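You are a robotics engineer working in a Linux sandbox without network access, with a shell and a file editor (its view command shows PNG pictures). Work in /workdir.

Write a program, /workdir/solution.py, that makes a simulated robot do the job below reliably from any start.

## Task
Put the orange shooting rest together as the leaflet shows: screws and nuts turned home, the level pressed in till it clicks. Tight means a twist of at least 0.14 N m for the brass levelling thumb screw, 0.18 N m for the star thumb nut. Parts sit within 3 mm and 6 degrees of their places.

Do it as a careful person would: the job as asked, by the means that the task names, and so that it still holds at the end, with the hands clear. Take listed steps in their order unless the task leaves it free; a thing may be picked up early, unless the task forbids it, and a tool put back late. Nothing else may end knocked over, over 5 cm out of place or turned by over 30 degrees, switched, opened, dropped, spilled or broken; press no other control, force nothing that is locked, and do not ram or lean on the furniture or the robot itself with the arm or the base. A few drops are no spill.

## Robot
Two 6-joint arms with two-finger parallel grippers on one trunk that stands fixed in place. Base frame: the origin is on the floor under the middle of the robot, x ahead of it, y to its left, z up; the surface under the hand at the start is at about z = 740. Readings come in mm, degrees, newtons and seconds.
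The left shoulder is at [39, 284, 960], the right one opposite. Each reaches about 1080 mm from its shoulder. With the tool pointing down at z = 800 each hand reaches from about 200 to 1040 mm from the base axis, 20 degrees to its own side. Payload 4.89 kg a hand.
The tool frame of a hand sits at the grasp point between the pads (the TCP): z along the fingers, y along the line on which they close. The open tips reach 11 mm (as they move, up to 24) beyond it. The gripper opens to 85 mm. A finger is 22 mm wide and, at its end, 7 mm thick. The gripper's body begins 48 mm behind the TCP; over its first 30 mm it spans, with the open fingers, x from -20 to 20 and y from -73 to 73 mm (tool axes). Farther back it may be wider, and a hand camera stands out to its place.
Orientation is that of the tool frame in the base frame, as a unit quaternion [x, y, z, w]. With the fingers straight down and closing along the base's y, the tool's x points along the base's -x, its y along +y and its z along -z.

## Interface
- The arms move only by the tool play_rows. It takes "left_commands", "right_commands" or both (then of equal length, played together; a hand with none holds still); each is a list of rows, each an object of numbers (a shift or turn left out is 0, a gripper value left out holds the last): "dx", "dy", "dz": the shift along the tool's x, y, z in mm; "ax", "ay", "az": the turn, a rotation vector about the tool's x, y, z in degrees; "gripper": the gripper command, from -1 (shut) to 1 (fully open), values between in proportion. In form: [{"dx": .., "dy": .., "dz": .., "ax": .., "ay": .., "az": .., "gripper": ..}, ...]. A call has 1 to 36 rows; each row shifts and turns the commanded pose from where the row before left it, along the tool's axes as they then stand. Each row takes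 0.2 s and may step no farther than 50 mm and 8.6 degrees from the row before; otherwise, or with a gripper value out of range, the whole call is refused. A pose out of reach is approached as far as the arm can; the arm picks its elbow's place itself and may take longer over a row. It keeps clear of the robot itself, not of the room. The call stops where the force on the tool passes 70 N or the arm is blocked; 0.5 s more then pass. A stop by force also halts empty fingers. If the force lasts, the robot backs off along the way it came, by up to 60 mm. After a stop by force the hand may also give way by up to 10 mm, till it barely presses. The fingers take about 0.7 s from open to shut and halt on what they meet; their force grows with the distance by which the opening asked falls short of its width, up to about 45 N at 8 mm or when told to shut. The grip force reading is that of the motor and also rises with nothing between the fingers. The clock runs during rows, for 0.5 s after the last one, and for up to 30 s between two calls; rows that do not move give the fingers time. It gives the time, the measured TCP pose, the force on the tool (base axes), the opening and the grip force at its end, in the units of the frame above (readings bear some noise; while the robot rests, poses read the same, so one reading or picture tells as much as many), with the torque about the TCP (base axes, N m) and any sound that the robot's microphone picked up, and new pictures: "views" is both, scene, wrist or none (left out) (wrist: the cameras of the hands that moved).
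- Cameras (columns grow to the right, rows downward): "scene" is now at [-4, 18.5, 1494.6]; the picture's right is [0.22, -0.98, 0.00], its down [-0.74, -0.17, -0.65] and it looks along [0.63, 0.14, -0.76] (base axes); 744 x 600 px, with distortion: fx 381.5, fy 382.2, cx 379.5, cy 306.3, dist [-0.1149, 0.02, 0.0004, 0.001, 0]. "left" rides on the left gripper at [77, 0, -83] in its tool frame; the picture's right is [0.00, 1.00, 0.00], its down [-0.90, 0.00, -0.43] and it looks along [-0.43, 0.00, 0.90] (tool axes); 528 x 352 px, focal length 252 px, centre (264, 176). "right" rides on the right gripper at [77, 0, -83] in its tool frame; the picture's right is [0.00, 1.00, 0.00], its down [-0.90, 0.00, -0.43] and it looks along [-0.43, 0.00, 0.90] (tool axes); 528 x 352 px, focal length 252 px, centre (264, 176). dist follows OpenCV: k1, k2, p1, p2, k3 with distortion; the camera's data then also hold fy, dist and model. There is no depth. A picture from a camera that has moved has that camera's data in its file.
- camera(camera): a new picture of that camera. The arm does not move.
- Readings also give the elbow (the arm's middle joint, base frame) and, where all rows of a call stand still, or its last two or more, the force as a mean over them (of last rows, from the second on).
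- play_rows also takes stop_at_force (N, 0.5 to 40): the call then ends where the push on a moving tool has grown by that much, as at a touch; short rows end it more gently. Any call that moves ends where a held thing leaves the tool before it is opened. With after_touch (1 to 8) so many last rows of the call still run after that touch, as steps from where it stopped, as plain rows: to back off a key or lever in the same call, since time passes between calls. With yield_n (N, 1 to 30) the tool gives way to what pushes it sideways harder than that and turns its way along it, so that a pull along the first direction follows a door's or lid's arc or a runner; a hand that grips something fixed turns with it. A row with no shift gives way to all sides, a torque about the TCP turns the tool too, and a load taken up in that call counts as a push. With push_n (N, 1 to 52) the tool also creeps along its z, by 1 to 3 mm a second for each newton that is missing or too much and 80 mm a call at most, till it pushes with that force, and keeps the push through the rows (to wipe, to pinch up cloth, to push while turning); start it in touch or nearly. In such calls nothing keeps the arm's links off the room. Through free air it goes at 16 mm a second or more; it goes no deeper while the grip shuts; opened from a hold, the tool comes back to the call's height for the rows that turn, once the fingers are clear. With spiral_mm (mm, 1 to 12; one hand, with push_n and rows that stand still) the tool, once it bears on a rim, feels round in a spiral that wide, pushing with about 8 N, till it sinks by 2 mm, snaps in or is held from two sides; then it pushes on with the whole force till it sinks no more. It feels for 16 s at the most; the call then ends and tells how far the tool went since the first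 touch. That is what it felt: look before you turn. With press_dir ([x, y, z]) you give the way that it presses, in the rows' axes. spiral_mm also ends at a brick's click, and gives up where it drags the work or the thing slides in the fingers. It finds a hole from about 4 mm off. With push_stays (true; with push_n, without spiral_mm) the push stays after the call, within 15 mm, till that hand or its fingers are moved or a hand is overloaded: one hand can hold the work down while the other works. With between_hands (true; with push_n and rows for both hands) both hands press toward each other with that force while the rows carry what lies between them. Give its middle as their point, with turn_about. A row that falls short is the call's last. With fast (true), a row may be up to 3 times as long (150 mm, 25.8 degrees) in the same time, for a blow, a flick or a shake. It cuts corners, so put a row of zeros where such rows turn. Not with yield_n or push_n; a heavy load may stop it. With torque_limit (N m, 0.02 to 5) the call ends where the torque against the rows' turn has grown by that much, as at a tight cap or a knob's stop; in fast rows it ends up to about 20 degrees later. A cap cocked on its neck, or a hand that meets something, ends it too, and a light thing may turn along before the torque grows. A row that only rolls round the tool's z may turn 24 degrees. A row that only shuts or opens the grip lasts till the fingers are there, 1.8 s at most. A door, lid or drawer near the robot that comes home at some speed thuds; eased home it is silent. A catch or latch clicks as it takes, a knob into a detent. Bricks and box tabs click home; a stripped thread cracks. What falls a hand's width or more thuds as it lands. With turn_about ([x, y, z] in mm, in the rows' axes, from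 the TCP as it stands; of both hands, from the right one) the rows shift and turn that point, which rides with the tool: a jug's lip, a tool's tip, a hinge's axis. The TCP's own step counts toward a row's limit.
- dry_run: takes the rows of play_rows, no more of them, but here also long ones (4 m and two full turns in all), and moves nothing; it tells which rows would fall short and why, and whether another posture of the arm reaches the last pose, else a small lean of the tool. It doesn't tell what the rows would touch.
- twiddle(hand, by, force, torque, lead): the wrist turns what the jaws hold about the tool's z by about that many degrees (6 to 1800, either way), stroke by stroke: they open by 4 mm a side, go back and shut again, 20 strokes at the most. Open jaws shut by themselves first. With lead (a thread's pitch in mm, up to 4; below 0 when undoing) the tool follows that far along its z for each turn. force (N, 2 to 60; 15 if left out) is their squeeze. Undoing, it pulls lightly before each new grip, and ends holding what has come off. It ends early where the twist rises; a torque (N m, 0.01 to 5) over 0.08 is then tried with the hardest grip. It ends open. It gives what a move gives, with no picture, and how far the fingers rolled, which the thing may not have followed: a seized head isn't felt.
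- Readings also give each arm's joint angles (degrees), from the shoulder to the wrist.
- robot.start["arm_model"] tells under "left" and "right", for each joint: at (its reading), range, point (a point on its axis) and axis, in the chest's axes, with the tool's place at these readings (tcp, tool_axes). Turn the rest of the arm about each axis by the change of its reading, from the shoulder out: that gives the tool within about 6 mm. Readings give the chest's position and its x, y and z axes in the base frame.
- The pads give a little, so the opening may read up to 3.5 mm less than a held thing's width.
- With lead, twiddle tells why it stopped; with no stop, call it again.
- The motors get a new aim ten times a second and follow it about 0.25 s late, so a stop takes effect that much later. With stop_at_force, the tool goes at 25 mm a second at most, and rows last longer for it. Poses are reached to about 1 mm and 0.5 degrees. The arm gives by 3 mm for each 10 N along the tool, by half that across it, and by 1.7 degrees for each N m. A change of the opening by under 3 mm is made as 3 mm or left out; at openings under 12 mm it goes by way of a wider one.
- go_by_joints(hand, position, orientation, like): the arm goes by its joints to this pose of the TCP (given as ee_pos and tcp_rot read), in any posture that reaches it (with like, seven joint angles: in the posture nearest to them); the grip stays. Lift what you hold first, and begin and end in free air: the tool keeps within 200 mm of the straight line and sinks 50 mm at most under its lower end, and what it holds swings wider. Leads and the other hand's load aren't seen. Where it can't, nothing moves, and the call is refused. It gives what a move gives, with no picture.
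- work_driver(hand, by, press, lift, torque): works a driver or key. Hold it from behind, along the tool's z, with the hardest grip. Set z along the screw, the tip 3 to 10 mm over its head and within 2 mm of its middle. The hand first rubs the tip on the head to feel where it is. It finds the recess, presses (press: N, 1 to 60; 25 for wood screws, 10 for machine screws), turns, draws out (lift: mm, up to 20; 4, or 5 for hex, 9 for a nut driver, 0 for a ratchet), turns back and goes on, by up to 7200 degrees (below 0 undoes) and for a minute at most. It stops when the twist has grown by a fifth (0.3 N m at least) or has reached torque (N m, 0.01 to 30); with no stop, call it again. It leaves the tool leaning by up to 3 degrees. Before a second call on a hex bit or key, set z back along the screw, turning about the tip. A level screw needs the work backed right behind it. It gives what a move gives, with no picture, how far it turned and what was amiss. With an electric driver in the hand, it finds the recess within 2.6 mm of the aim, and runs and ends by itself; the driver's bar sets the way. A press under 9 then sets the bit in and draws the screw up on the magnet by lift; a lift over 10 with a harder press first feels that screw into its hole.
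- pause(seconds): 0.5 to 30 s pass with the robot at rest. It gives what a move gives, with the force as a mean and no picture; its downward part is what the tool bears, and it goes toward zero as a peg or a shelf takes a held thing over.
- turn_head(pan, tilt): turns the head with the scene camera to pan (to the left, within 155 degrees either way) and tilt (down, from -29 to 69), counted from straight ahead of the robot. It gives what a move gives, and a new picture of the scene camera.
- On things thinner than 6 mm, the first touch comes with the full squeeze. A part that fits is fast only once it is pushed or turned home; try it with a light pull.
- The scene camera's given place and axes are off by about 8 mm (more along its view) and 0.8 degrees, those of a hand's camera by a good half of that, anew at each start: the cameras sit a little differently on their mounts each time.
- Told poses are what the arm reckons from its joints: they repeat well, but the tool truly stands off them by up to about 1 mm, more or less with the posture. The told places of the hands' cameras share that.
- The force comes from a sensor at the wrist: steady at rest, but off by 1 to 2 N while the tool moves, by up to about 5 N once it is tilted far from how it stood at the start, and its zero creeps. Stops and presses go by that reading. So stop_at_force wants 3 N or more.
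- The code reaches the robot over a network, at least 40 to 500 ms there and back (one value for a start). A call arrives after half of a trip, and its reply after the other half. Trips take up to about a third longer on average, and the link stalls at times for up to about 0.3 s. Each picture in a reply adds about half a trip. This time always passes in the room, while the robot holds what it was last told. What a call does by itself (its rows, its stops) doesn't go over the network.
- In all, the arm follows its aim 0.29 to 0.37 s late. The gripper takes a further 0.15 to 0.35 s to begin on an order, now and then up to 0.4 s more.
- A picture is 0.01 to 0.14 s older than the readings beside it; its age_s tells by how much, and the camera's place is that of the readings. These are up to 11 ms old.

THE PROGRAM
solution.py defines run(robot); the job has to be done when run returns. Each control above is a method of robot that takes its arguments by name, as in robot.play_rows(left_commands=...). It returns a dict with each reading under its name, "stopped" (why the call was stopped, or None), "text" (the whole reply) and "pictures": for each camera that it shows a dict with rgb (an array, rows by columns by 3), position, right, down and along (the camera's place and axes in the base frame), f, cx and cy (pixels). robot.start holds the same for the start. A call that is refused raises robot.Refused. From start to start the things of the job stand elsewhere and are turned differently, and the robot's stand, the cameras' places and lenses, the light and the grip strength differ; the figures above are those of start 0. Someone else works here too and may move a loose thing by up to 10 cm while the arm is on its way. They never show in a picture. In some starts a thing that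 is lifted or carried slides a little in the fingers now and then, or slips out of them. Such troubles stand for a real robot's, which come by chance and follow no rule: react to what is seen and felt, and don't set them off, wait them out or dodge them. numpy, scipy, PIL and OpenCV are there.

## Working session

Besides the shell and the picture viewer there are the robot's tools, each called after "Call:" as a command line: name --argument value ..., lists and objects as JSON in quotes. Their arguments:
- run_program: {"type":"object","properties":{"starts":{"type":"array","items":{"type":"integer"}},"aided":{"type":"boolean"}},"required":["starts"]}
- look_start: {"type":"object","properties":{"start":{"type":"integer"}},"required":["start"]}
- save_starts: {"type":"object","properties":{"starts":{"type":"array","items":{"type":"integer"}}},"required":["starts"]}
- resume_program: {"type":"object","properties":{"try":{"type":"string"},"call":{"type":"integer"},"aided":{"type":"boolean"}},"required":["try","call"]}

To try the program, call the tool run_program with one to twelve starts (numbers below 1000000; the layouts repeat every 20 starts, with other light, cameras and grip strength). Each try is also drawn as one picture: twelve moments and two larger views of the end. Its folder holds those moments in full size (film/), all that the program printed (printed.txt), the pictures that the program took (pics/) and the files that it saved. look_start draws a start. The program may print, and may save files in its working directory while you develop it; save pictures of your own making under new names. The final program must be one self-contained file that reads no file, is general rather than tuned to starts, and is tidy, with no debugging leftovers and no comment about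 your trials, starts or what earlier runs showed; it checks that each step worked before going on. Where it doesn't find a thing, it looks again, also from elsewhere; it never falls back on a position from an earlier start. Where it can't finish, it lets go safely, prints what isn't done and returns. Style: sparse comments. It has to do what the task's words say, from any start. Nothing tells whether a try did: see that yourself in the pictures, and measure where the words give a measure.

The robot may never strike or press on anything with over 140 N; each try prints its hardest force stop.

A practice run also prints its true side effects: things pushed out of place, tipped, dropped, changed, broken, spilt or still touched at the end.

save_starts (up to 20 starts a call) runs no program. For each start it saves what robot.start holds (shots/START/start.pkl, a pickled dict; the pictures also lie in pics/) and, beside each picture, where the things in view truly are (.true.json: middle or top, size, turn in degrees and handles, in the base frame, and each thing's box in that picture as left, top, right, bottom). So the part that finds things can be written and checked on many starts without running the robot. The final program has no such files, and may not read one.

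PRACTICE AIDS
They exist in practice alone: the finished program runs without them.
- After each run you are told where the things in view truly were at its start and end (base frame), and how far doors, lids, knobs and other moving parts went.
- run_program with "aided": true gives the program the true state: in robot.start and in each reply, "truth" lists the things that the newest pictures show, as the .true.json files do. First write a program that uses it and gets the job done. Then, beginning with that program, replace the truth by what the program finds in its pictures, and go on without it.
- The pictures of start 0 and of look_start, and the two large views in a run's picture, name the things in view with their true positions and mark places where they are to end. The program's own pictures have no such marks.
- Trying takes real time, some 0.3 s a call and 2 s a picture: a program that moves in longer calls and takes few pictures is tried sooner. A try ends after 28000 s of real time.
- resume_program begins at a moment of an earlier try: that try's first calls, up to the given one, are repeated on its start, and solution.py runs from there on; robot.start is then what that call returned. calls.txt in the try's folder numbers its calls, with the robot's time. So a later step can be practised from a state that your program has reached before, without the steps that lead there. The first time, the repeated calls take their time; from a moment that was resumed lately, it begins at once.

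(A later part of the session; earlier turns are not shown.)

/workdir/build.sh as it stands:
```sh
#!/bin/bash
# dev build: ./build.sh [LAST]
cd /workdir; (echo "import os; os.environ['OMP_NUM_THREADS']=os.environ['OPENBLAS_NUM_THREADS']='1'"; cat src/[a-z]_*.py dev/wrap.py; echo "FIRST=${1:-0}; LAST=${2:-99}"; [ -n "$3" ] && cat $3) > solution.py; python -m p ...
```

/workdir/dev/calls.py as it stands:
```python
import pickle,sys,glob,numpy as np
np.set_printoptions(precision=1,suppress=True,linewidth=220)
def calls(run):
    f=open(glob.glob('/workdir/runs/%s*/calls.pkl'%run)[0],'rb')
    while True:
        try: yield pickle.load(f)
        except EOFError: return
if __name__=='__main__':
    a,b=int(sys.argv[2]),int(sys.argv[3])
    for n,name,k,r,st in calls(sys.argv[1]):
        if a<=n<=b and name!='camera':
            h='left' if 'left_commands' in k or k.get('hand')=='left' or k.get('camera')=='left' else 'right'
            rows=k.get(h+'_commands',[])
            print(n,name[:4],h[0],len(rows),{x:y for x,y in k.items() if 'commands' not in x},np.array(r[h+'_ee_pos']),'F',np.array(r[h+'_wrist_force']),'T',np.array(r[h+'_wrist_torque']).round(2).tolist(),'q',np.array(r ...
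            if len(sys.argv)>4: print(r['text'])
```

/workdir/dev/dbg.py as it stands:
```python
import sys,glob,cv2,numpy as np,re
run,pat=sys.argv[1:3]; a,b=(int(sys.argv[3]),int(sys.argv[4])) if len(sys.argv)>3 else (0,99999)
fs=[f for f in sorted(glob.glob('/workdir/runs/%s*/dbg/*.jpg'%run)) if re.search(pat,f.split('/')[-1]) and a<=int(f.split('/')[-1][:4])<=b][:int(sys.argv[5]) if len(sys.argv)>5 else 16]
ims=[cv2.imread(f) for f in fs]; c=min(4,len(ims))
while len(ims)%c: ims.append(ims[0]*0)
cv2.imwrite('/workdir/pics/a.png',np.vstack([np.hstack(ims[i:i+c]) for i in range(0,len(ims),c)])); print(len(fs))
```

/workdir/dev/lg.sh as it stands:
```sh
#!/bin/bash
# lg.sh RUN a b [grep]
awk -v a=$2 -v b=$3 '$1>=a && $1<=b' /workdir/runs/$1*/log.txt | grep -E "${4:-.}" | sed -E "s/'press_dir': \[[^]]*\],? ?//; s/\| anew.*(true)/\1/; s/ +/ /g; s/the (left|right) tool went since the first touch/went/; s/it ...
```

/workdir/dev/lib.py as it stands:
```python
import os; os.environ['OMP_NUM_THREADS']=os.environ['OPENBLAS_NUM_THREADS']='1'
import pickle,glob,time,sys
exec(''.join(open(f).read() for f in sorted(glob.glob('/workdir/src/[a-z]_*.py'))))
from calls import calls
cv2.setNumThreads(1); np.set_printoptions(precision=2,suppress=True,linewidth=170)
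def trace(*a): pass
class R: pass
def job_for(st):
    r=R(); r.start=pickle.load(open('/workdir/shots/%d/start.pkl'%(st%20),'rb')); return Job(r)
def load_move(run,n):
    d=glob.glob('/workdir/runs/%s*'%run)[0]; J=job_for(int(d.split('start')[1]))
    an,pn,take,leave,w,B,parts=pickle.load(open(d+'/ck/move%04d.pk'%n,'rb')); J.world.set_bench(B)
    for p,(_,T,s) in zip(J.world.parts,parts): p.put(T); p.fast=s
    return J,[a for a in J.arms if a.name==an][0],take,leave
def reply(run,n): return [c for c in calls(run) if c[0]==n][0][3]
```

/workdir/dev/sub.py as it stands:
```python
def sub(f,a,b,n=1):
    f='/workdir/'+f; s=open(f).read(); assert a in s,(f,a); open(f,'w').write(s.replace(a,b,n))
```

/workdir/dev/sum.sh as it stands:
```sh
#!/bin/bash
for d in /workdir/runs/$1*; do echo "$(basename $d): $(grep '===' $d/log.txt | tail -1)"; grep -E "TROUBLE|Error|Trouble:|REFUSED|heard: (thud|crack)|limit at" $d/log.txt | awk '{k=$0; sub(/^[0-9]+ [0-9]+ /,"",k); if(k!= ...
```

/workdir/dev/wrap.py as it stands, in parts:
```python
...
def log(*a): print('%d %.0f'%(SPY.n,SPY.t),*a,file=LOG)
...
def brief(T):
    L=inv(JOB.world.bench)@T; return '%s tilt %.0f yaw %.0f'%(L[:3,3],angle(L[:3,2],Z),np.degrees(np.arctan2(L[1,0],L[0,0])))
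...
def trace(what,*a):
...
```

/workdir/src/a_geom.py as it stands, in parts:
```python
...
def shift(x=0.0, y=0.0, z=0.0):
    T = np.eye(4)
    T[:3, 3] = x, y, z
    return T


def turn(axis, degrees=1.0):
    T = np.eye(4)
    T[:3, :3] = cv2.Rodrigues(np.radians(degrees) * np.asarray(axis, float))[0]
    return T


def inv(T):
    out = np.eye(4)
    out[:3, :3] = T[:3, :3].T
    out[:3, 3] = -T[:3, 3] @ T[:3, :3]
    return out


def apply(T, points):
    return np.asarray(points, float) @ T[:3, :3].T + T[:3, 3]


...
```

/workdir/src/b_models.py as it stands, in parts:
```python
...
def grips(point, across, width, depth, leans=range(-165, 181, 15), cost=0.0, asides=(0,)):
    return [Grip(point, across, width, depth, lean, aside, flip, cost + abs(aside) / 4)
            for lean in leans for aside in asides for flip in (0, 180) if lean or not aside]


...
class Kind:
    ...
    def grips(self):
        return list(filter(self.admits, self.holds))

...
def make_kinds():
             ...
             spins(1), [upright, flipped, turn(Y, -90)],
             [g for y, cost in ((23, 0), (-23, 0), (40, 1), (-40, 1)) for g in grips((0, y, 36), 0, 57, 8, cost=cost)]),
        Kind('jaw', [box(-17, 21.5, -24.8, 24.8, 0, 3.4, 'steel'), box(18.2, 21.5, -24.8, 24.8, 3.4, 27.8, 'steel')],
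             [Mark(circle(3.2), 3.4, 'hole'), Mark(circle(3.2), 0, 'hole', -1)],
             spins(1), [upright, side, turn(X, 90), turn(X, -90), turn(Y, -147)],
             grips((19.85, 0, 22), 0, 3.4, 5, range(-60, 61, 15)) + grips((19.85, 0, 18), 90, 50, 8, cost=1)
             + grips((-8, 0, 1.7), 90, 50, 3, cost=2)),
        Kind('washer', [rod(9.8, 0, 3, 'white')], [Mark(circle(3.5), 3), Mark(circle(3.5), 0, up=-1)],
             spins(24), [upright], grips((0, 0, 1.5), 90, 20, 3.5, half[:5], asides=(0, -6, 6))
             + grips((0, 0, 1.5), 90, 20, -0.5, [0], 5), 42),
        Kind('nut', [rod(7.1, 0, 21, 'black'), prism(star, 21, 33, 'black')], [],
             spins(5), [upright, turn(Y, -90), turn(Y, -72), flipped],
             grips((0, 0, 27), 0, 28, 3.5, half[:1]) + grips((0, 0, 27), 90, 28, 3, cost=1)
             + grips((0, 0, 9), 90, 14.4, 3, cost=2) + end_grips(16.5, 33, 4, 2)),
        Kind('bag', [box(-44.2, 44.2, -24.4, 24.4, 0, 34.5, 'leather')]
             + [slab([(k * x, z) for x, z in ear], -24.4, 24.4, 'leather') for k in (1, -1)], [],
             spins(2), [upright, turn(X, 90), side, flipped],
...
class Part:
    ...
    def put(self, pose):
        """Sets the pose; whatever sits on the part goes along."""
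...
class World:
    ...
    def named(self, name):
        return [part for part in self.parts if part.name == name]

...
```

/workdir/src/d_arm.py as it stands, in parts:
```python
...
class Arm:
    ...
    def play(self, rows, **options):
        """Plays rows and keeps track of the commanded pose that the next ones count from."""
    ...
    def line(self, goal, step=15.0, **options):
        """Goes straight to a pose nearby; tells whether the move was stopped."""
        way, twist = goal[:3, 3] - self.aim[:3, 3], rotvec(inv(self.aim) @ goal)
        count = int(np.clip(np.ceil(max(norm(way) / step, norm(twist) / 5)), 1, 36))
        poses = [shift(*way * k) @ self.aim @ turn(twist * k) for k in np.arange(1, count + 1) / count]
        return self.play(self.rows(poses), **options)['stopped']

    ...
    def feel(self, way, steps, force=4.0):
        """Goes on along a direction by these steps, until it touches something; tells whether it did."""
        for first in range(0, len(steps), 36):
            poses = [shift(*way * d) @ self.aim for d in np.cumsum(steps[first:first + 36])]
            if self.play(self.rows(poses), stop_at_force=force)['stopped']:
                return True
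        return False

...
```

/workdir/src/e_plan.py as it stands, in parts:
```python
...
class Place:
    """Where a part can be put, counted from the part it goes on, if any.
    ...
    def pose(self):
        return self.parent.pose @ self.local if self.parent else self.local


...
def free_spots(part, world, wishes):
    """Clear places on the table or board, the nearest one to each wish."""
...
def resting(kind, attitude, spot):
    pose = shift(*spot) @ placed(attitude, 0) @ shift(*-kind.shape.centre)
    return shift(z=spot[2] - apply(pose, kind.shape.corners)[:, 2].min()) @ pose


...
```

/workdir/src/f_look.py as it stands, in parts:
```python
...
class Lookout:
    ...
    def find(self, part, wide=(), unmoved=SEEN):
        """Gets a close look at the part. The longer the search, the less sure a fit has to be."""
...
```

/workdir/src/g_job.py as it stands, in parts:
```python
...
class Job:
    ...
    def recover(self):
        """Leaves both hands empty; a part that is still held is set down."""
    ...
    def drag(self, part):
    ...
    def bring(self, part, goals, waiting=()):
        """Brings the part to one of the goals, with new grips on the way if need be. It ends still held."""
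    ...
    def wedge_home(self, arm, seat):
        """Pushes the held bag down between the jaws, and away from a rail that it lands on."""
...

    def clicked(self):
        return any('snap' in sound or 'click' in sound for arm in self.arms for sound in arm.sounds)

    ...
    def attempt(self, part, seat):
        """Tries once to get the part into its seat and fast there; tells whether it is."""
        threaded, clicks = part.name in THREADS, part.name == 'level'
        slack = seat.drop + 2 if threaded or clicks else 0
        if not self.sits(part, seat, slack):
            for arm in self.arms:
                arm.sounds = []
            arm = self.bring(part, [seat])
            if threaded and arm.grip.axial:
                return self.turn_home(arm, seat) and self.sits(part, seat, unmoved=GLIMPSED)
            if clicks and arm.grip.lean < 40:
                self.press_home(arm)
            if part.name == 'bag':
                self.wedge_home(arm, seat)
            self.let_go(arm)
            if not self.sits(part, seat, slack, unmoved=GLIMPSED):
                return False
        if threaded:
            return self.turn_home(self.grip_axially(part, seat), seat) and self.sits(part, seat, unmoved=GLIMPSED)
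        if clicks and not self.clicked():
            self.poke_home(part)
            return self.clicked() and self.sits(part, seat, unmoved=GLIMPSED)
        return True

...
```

```bash
cd /workdir && cat dev/moved.py | head -30; sed -n '/^def sweep/,/^def best_fit/p' src/c_vision.py; grep -h "not where it was" runs/0*/log.txt | sed -E 's/^[0-9]+ [0-9]+ //' | sort | uniq -c; grep -h "slipped out" runs/0*/log.txt | sed -E 's/^[0-9]+ [0-9]+ //' | sort | uniq -c
```

```text
import sys,numpy as np
from calls import calls
last={}
for n,name,k,r,st in calls(sys.argv[1]):
    ts=r.get('truth') or []
    for t in ts:
        if not any(w in t['name'] for w in sys.argv[2:]): continue
        key=t['name']; c=np.array(t['centre']); L=last.setdefault(key,[])
        if not any(np.linalg.norm(c-p)<2.5 for p in L): L.append(c); print(n,key,c,t['tilt'],t['yaw'],r.get('time'))
def sweep(shape, poses, offsets, views, cell):
    """The rough evidence for the shape at each pose, shifted by each offset."""
    centre = apply(poses[0], shape.centre)
    scores = np.zeros((len(poses), len(offsets)), np.float32)
    for view in views:
        middle, depth = view.project(centre)
        pixels = cell * view.focal / depth
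        moves = np.rint((view.project(centre + offsets)[0] - middle) / pixels).astype(int)
        reach = abs(moves).max()
        if depth < 60 or reach > 80:
            continue
        half = int(1.6 * shape.radius / cell) + reach + 3
        grid = middle + pixels * np.moveaxis(np.mgrid[-half:half + 1, -half:half + 1], 0, -1)[..., ::-1]
        free = (view.depth > depth - 0.6 * shape.radius).astype(np.float32)
        tones = list(set(shape.skin[1]) - {None})
        layers = [view.grain[..., 0], view.grain[..., 1], 1] + [view.evidence(t) for t in tones]
        layers = [sample(cv2.GaussianBlur(free * a, (0, 0), 0.6 * pixels), grid) for a in layers]
        windows = sliding_window_view(np.array(layers), (2 * reach + 1,) * 2, (1, 2))
        for i, pose in enumerate(poses):
            _, edge_uv, n, length, rim = view.outline(shape, pose)
            _, uv, area, tone = view.surface(shape, pose)
            length = length * np.where(rim, 1, 0.6) * max(1, pixels / 2)
            weights = np.r_[length * (n[:, 0] ** 2 - n[:, 1] ** 2), length * 2 * n[:, 0] * n[:, 1], -0.1 * length,
                            area * AREA * depth / view.focal]
            layer = np.r_[np.repeat([0, 1, 2], len(n)), [3 + tones.index(t) for t in tone]].astype(int)
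            at = np.rint((np.vstack([edge_uv] * 3 + [uv]) - middle) / pixels).astype(int) + half - reach
            u, v = np.clip(at, 0, windows.shape[1] - 1).T
            plane = np.tensordot(weights.astype(np.float32), windows[layer, v, u], 1)
            scores[i] += plane[moves[:, 1] + reach, moves[:, 0] + reach]
    return scores


def best_fit(shape, poses, views, **options):
      1 TROUBLE the bag is not where it was
      3 TROUBLE the jaw slipped out of the fingers
      3 TROUBLE the nut slipped out of the fingers
      1 TROUBLE the ring slipped out of the fingers
      1 TROUBLE the screw slipped out of the fingers
      1 TROUBLE the washer slipped out of the fingers
```

```bash
cd /workdir && cat > /tmp/e.py <<'EOF'
import sys; sys.path.insert(0,'dev')
from sub import sub
sub('src/g_job.py','''    def clicked(self):''','''    def square_up(self, arm, seat):
        """Takes the seated pin to the base's middle line, which turns the cradle straight within its play."""
        base, cradle = self.world.base, seat.parent
        ahead, aside = (inv(base.pose) @ seat.pose)[:2, 3]
        trace('square', aside)
        if abs(aside) > 1:
            arm.line(shift(z=0.7) @ arm.pose)
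            arm.feel(-np.sign(aside) * base.pose[:3, 1], [abs(aside) / 6] * 6, 6)
            cradle.put(base.pose @ turn(Z, -np.degrees(aside / ahead)) @ inv(base.pose) @ cradle.pose)

    def clicked(self):''')
sub('src/g_job.py','''                self.wedge_home(arm, seat)
''','''                self.wedge_home(arm, seat)
            if part.name == 'pin':
                self.square_up(arm, seat)
''')
EOF
python /tmp/e.py; cat > dev/x2.py <<'EOF'
def TEST(job):
    W=job.world
    for name in ('washer','nut','jaw','level','screw'):
        p=W.named(name)[0]
        try:
            if name=='washer':
                spot=free_spots(p,W,[apply(W.bench,(-100,-200,0))])[0]
                job.bring(p,[Place(resting(p.kind,np.eye(4),spot),drop=4)],[None])
            for k in range(2):
                job.lookout.find(p); a=p.centre
                job.drag(p); b=p.centre
                job.lookout.find(p); log('DRAGGED',name,'wanted',b-a,'got',p.centre-a,brief(p.pose))
        except Trouble as t: log('TROUBLE',t); job.recover()
EOF
./build.sh 0 0 dev/x2.py
```

```text
built
```

Call:
run_program --starts '[21,26]'

```text
start 21: the program ran to its end; ended at 683 s after 298 calls; force stops 0; side effects: none; picture: runs/022_start21/film.png
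truly, at the start (base frame, mm): brass thrust ring middle [580.0, 235.0, 764.0], turned -90.0 degrees; height wheel middle [590.0, 355.0, 767.0], turned -90.0 degrees; square column middle [726.0, 182.0, 799.0], turned -96.0 degrees; black bag cradle middle [694.0, -314.0, 782.0], turned 116.0 degrees; red tipped stop pin middle [710.0, 365.0, 798.0], turned -90.0 degrees; steel side jaw middle [413.0, -3.0, 760.0], turned 139.0 degrees; white nylon washer middle [545.0, -365.0, 765.0], turned -90.0 degrees; steel side jaw middle [454.0, -259.0, 766.0], turned 15.0 degrees; white nylon washer middle [490.0, -365.0, 765.0], turned -90.0 degrees; leather sand bag middle [656.0, -144.0, 780.0], turned 179.0 degrees; brass levelling thumb screw middle [418.0, 317.0, 751.0], turned -90.0 degrees; brass levelling thumb screw middle [413.0, 377.0, 751.0], turned -100.0 degrees; brass levelling thumb screw middle [447.0, 155.0, 756.0], turned 106.0 degrees; round spirit level middle [406.0, 206.0, 749.0], turned 158.0 degrees; star thumb nut middle [455.0, 197.0, 768.0], turned -93.0 degrees; star thumb nut middle [430.0, -135.0, 756.0], turned 169.0 degrees
truly, at the end (base frame, mm): brass thrust ring middle [580.0, 235.0, 764.0], turned -90.0 degrees; height wheel middle [590.0, 355.0, 767.0], turned -90.0 degrees; square column middle [726.0, 182.0, 799.0], turned -96.0 degrees; black bag cradle middle [694.0, -314.0, 782.0], turned 116.0 degrees; red tipped stop pin middle [710.0, 365.0, 798.0], turned -90.0 degrees; steel side jaw middle [414.0, -1.0, 754.0], turned 138.0 degrees; white nylon washer middle [529.0, -142.0, 753.0], turned -46.0 degrees; steel side jaw middle [454.0, -259.0, 766.0], turned 15.0 degrees; white nylon washer middle [490.0, -365.0, 765.0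], turned -90.0 degrees; leather sand bag middle [656.0, -144.0, 780.0], turned 179.0 degrees; brass levelling thumb screw middle [421.0, 316.0, 750.0], turned -53.0 degrees; brass levelling thumb screw middle [413.0, 377.0, 751.0], turned -100.0 degrees; brass levelling thumb screw middle [447.0, 155.0, 756.0], turned 106.0 degrees; round spirit level middle [331.0, 204.0, 749.0], turned 158.0 degrees; star thumb nut middle [455.0, 197.0, 768.0], turned -93.0 degrees; star thumb nut middle [430.0, -135.0, 756.0], turned 169.0 degrees

start 26: the program ran to its end; ended at 609 s after 265 calls; force stops 0; side effects: none; picture: runs/022_start26/film.png
truly, at the start (base frame, mm): brass thrust ring middle [580.0, 285.0, 764.0], turned -90.0 degrees; height wheel middle [590.0, 405.0, 767.0], turned -90.0 degrees; square column middle [656.0, 259.0, 799.0], turned -114.0 degrees; black bag cradle middle [738.0, -269.0, 781.0], turned -54.0 degrees; red tipped stop pin middle [710.0, 415.0, 798.0], turned -90.0 degrees; steel side jaw middle [430.0, -168.0, 762.0], turned -156.0 degrees; white nylon washer middle [545.0, -315.0, 765.0], turned -90.0 degrees; steel side jaw middle [385.0, -331.0, 754.0], turned 160.0 degrees; white nylon washer middle [490.0, -315.0, 765.0], turned -90.0 degrees; leather sand bag middle [675.0, -110.0, 780.0], turned 0.0 degrees; brass levelling thumb screw middle [528.0, 407.0, 766.0], turned 3.0 degrees; brass levelling thumb screw middle [415.0, 219.0, 751.0], turned 179.0 degrees; brass levelling thumb screw middle [512.0, 283.0, 767.0], turned -56.0 degrees; round spirit level middle [420.0, 389.0, 749.0], turned -179.0 degrees; star thumb nut middle [511.0, -112.0, 768.0], turned -152.0 degrees; star thumb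 nut middle [386.0, -278.0, 754.0], turned 63.0 degrees
truly, at the end (base frame, mm): brass thrust ring middle [580.0, 285.0, 764.0], turned -90.0 degrees; height wheel middle [590.0, 405.0, 767.0], turned -90.0 degrees; square column middle [656.0, 259.0, 799.0], turned -114.0 degrees; black bag cradle middle [738.0, -269.0, 781.0], turned -54.0 degrees; red tipped stop pin middle [710.0, 415.0, 798.0], turned -90.0 degrees; steel side jaw middle [430.0, -168.0, 762.0], turned -157.0 degrees; white nylon washer middle [545.0, -315.0, 765.0], turned -90.0 degrees; steel side jaw middle [399.0, -383.0, 759.0], turned 159.0 degrees; white nylon washer middle [490.0, -315.0, 765.0], turned -90.0 degrees; leather sand bag middle [675.0, -110.0, 780.0], turned 0.0 degrees; brass levelling thumb screw middle [528.0, 407.0, 766.0], turned 3.0 degrees; brass levelling thumb screw middle [409.0, 220.0, 754.0], turned -156.0 degrees; brass levelling thumb screw middle [512.0, 283.0, 767.0], turned -56.0 degrees; round spirit level middle [418.0, 380.0, 749.0], turned 139.0 degrees; star thumb nut middle [532.0, -92.0, 766.0], turned 179.0 degrees; star thumb nut middle [386.0, -278.0, 754.0], turned 63.0 degrees
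```

```bash
cd /workdir && for s in 21 26; do W=210 dev/lg.sh 022_start$s 30 400 "DRAG|drag|TROUBLE|push_n|touch|Error"; echo; done
```

```text
67 128 . play r 19 {'stop_at_force': 4.0} [ 524.2 -180.4 776.3] F [-0.2 -0.1 1.4] gap 19.6 STOP5 touch
74 137 drag washer left [ 6.5 24.3 0. ] 0.0
82 161 . play l 15 {'stop_at_force': 3.5} [ 521.5 -181. 779.1] F [-0.2 -0.3 1.8] gap 0.0 STOP15 touch
83 163 . play l 8 {'push_n': 6, } [ 528.3 -158.1 778.8] F [-0.5 -3.4 7.5] gap 0.0 
90 181 DRAGGED washer wanted [ 6.3 22.9 0. ] got [ 5.6 18.6 0.8] [ -96.6 -182.3 0.3] tilt 1 yaw 0
94 187 drag washer left [ 0. 25.1 0. ] 0.0
100 208 . play l 15 {'stop_at_force': 3.5} [ 527.3 -162.1 779. ] F [-0.5 -0.2 0.9] gap 0.0 STOP15 touch
101 210 . play l 8 {'push_n': 6, } [ 527.5 -137.9 779.1] F [-1.2 -2.1 6.2] gap 0.0 
108 228 DRAGGED washer wanted [-0.3 24.2 0. ] got [ 0.5 19.6 0.1] [ -95.8 -162.4 -0.4] tilt 1 yaw 0
112 234 drag nut left [-25.1 0. 0. ] 0.0
119 254 . play l 15 {'stop_at_force': 3.5} [ 429.6 -135.3 796.9] F [-0.1 -0.5 0.8] gap 0.0 STOP15 touch
120 257 . play l 8 {'push_n': 6, } [ 405.5 -135.5 797. ] F [ 1.9 -0.8 6.1] gap 0.0 
127 274 DRAGGED nut wanted [-24.2 -0.1 0. ] got [-23.9 -0.3 -0.2] [-218.3 -155.7 -12.8] tilt 0 yaw -65
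131 279 drag nut left [25.1 0. 0. ] 0.0
138 300 . play l 15 {'stop_at_force': 3.5} [ 406.1 -135.6 796.8] F [-0.7 0. 0.7] gap 0.0 STOP15 touch
139 302 . play l 8 {'push_n': 6, } [ 430.3 -136.2 797. ] F [-3. 0.1 6.8] gap 0.0 
145 317 DRAGGED nut wanted [24.5 -0.6 0. ] got [23.9 -0.5 -0. ] [-194.4 -156. -12.5] tilt 0 yaw -63
149 323 drag jaw left [-25.1 0. 0. ] 15.0
175 377 DRAGGED jaw wanted [-24.9 -0.7 0. ] got [-0.5 -0.1 1.9] [-211.9 -19.3 -4.3] tilt 14 yaw -41
179 383 drag jaw left [-25.1 0. 0. ] 0.0
183 394 . play l 15 {'stop_at_force': 3.5} [418.7 -5.7 800.1] F [-0.4 0.1 1. ] gap 0.0 STOP14 touch
184 396 . play l 8 {'push_n': 6, } [394.9 -5.5 786.1] F [-0.2 -0.5 0.3] gap 0.0 
202 427 DRAGGED jaw wanted [-24.1 0.1 0. ] got [-1.1 -0.4 -5.3] [-213.1 -20. -11.2] tilt 1 yaw -42
206 435 drag level right [-58.2 15.6 0. ] 0.0
221 480 DRAGGED level wanted [-59.1 13.5 0. ] got [-57.9 14.3 -0.3] [-276.8 200.1 -12. ] tilt 2 yaw 0
225 485 drag level right [-17.8 -17.8 0. ] 0.0
230 505 . play r 15 {'stop_at_force': 3.5} [347.5 220.5 782.9] F [ 0.8 -0.1 0.7] gap 0.0 STOP15 touch
231 507 . play r 8 {'push_n': 6, } [331. 204.1 782.7] F [2.4 0.8 6.2] gap 0.0 
237 523 DRAGGED level wanted [-16.1 -16.3 0. ] got [-15.7 -15.3 0.1] [-293.1 184.5 -12.2] tilt 1 yaw 0
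241 529 drag screw right [-97. 26. 0.] 15.0
267 600 DRAGGED screw wanted [-98.2 27.2 0. ] got [ 3.6 0.5 -1.1] [-205.9 274. -8.6] tilt 72 yaw 86
271 606 drag screw right [-100.4 0. 0. ] 15.0
297 678 DRAGGED screw wanted [-102.9 0.7 0. ] got [0.1 0.9 0.6] [-206.6 274.2 -7.5] tilt 72 yaw 85

67 136 TROUBLE the fingers missed the washer
72 143 drag nut left [25.1 0. 0. ] 0.0
86 185 DRAGGED nut wanted [24.9 -0.5 0. ] got [22.6 -0.5 -0.4] [ -91.1 -182.3 -0.7] tilt 0 yaw -24
90 191 drag nut left [-6.5 24.3 0. ] 0.0
96 211 . play l 15 {'stop_at_force': 3.5} [ 533.6 -112.4 808.9] F [ 0.7 -0.9 -0.1] gap 0.0 STOP15 touch
97 214 . play l 8 {'push_n': 6, } [527.3 -87.6 809.8] F [2.3 1. 4. ] gap 0.0 
103 230 DRAGGED nut wanted [-5.9 24.4 0. ] got [-1.1 25.1 -7.6] [ -93.4 -178.8 14.7] tilt 93 yaw 170
107 237 drag jaw left [ 30.1 -52.2 0. ] 0.0
115 262 . play l 15 {'stop_at_force': 3.5} [ 391.5 -332.1 791.8] F [ 0.1 -0.2 0. ] gap 0.0 STOP15 touch
116 267 . play l 20 {'push_n': 6, } [ 421.2 -383.6 767.7] F [-1. 2. 5.2] gap 0.0 
135 308 DRAGGED jaw wanted [ 29.9 -51.7 0. ] got [ 15.8 -27.7 6. ] [-223.7 -427.5 10.3] tilt 90 yaw -131
139 314 drag jaw left [-17.8 -17.8 0. ] 0.0
155 360 DRAGGED jaw wanted [-16.7 -17.5 0. ] got [-15.3 -19.6 -0.6] [-238.8 -447.3 10. ] tilt 90 yaw -127
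161 373 drag level right [-60.3 0. 0. ] 15.0
187 441 DRAGGED level wanted [-61.5 0.5 0. ] got [ 9.6 -9. -0.4] [-201.4 317.4 -8.1] tilt 51 yaw -50
191 447 drag level right [-60.3 0. 0. ] 0.0
217 510 DRAGGED level wanted [-59.8 -0.6 0. ] got [-12.6 -1.4 -0.4] [-202.7 316.7 -8.8] tilt 51 yaw -122
221 516 drag screw left [-25.1 0. 0. ] 0.0
227 530 . play l 15 {'stop_at_force': 3.5} [410.5 230.9 795.2] F [ 1. 1.8 -0.3] gap 0.0 STOP15 touch
228 533 . play l 8 {'push_n': 6, } [386.5 230.6 793.1] F [ 1.1 -0.9 4.2] gap 0.0 
234 541 DRAGGED screw wanted [-24.2 -0.5 0. ] got [-7.4 0.8 -0.1] [-205.8 128.5 2.3] tilt 89 yaw 115
238 546 drag screw right [-25.1 0. 0. ] 0.0
264 604 DRAGGED screw wanted [-25.9 -0.4 0. ] got [ 0.7 0. -0.4] [-206. 127.9 2.6] tilt 89 yaw 114
```

```bash
cd /workdir && W=230 dev/lg.sh 022_start26 40 68; python dev/calls.py 022_start26 56 67 | cut -c1-220; python dev/dbg.py 022_start26 washer 40 68
```

```text
50 106 study nut kept 273 0.46 [-223.8 -355.8 2.6] tilt 91 yaw -124 | anew 384 0.64 [-223.6 -355.8 2.5] tilt 91 yaw 65 
50 106 bench [624.8 69.7 752.7] [ 3. -0.1 7.5 -0.3 -0.3 0. 0.1 -0.6 -0.1] [ 1.5 -2.3 -11.2 0. 0.6 0.3 -0.1 0.6 0.1]
54 112 study washer kept 204 0.68 [ -80.5 -384.4 13.3] tilt 2 yaw -0 | anew 204 0.68 [ -80.5 -384.4 13.4] tilt 2 yaw 128 
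54 112 MOVE washer right w 20 lean 0 tilt 2>0 from [ -80.5 -384.4 13.3] tilt 2 yaw 0 to [ -80. -260. -0.1] tilt 0 yaw 0 
57 118 reach washer q 0.77 [ 0.2 -0.4 0.1] 
65 132 . play r 1 [ 544.1 -312.5 790.9] F [-0.5 5.8 5.2] gap 11.2 
67 136 TROUBLE the fingers missed the washer
56 play r 9 {} [ 545.2 -311.8  833.3] F [ 0.   0.2 -0.2] T [-0.03, 0.01, -0.01] q [ -1.9  16.6   0.  121.2 137.   92.2  -2. ] 32.8 
58 play r 1 {} [ 544.9 -312.7  828.1] F [ 0.1  0.1 -0.1] T [-0.02, 0.01, 0.0] q [ -2.1  17.2   0.  121.5 137.9  92.2  -2. ] 32.8 
59 play r 1 {} [ 544.9 -313.6  828.1] F [0.  0.3 0.1] T [-0.05, 0.0, 0.0] q [ -2.4  17.1   0.  121.6 138.   91.7  -2.4] 32.8 
60 play r 21 {'stop_at_force': 4.0} [ 545.1 -314.7  787.7] F [-0.1  0.1  0.5] T [-0.02, -0.02, 0.0] q [ -2.5  22.1   0.  123.2 144.5  91.7  -2.5] 32.8 
61 play r 1 {} [ 545.1 -314.7  787.7] F [-0.1  0.3  0.4] T [-0.05, -0.01, 0.0] q [ -2.5  22.1   0.  123.2 144.5  91.7  -2.5] 32.8 
62 play r 1 {} [ 545.1 -314.7  787.7] F [0.2 0.1 0.2] T [-0.02, 0.03, 0.0] q [ -2.5  22.1   0.  123.2 144.5  91.7  -2.5] 32.8 
63 play r 1 {} [ 544.  -314.3  788.9] F [0.  0.1 0. ] T [-0.01, 0.0, -0.01] q [ -2.5  22.    0.  123.3 144.4  91.7  -2.5] 32.8 
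64 play r 1 {} [ 544.1 -314.3  788.8] F [ 0.   0.1 -0.2] T [-0.01, -0.01, 0.0] q [ -2.3  22.    0.  123.2 144.4  92.2  -2.3] 22.8 
65 play r 1 {} [ 544.1 -312.5  790.9] F [-0.5  5.8  5.2] T [0.06, 0.03, 0.0] q [ -2.3  21.7   0.  123.2 144.1  91.7  -2.4] 11.2 
66 play r 1 {} [ 544.1 -312.5  790.9] F [-0.1  0.   0. ] T [-0.01, -0.02, -0.01] q [ -2.3  21.7   0.  123.2 144.1  91.7  -2.4] 32.8 
67 play r 6 {} [ 544.7 -312.8  833.4] F [ 0.   0.5 -0.3] T [-0.07, 0.0, -0.01] q [ -2.1  16.5   0.  121.4 137.1  92.1  -2.2] 32.8 
3
```

View /workdir/pics/a.png

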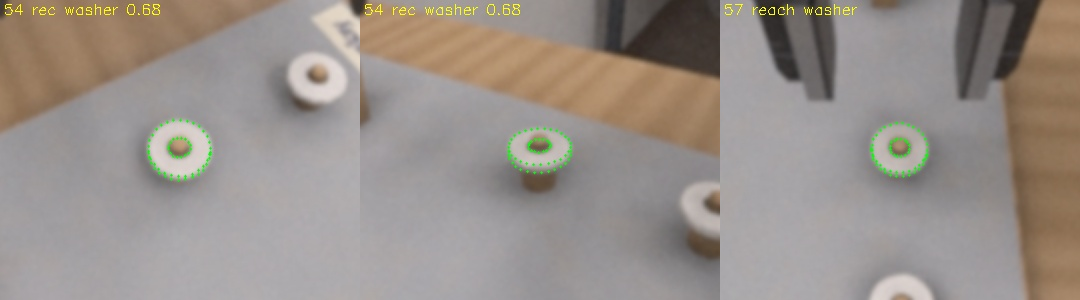

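```bash
cd /workdir && cat > /tmp/e.py <<'EOF'
import sys; sys.path.insert(0,'dev')
from sub import sub
sub('src/b_models.py','grips((0, 0, 1.5), 90, 20, 3.5, half[:5]','grips((0, 0, 1.5), 90, 20, 4.5, half[:5]')
EOF
python /tmp/e.py; ./build.sh; cd dev; timeout 500 python p3.py 4 12 2>&1 | tail -5 | cut -c1-700
```

```text
built
    J=world_for(st); out=[]; mock(J,out); t=time.time(); worst=0
  File "/workdir/dev/p3.py", line 5, in world_for
    J=job_for(st); W=J.world; W.set_bench(pickle.load(open('cal.pkl','rb'))[st]['left'][1]); B=W.bench; F=dict(fits)
                                          ~~~~~~~~~~~~~~~~~~~~~~~~~~~~~~~~~^^^^
KeyError: 12
```

```bash
cd /workdir/dev; timeout 500 python p3.py 4 5 2>&1 | tail -5 | cut -c1-800
```

```text
4 {scr l w30 l45 t45>45 | axial 0} {scr l w30 l45 t29>45 | axial 0} {scr l w11 l0 t0>18 lay | scr l w30 l30 t42>30 | axial 0} lev:lt1>0 rin:lt0>0 whe:lt0>0 col:lt15>15 cra:rt0>0 jaw:lt0>0 jaw:rt19>0 was:rt15>15 was:rt0>0 nut:lt1>0 nut:rt0>0 bag:rt0>0 pin:lt30>30 22s worst 6
5 {scr l w30 l30 t42>30 | axial 0} {scr l w30 l45 t43>45 | axial 0} {scr l w30 l60 t20>60 | axial 0} lev:lt1>0 rin:lt1>0 whe:lt0>0 {col l w44 l90 t13>20 lay | col l w18 l45 t32>45} cra:rt5>0 jaw:lt1>0 jaw:rt22>0 was:lt2>0 was:rt2>0 nut:lt2>0 nut:lt1>0 bag:lt1>0 pin:lt0>0 26s worst 16
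```

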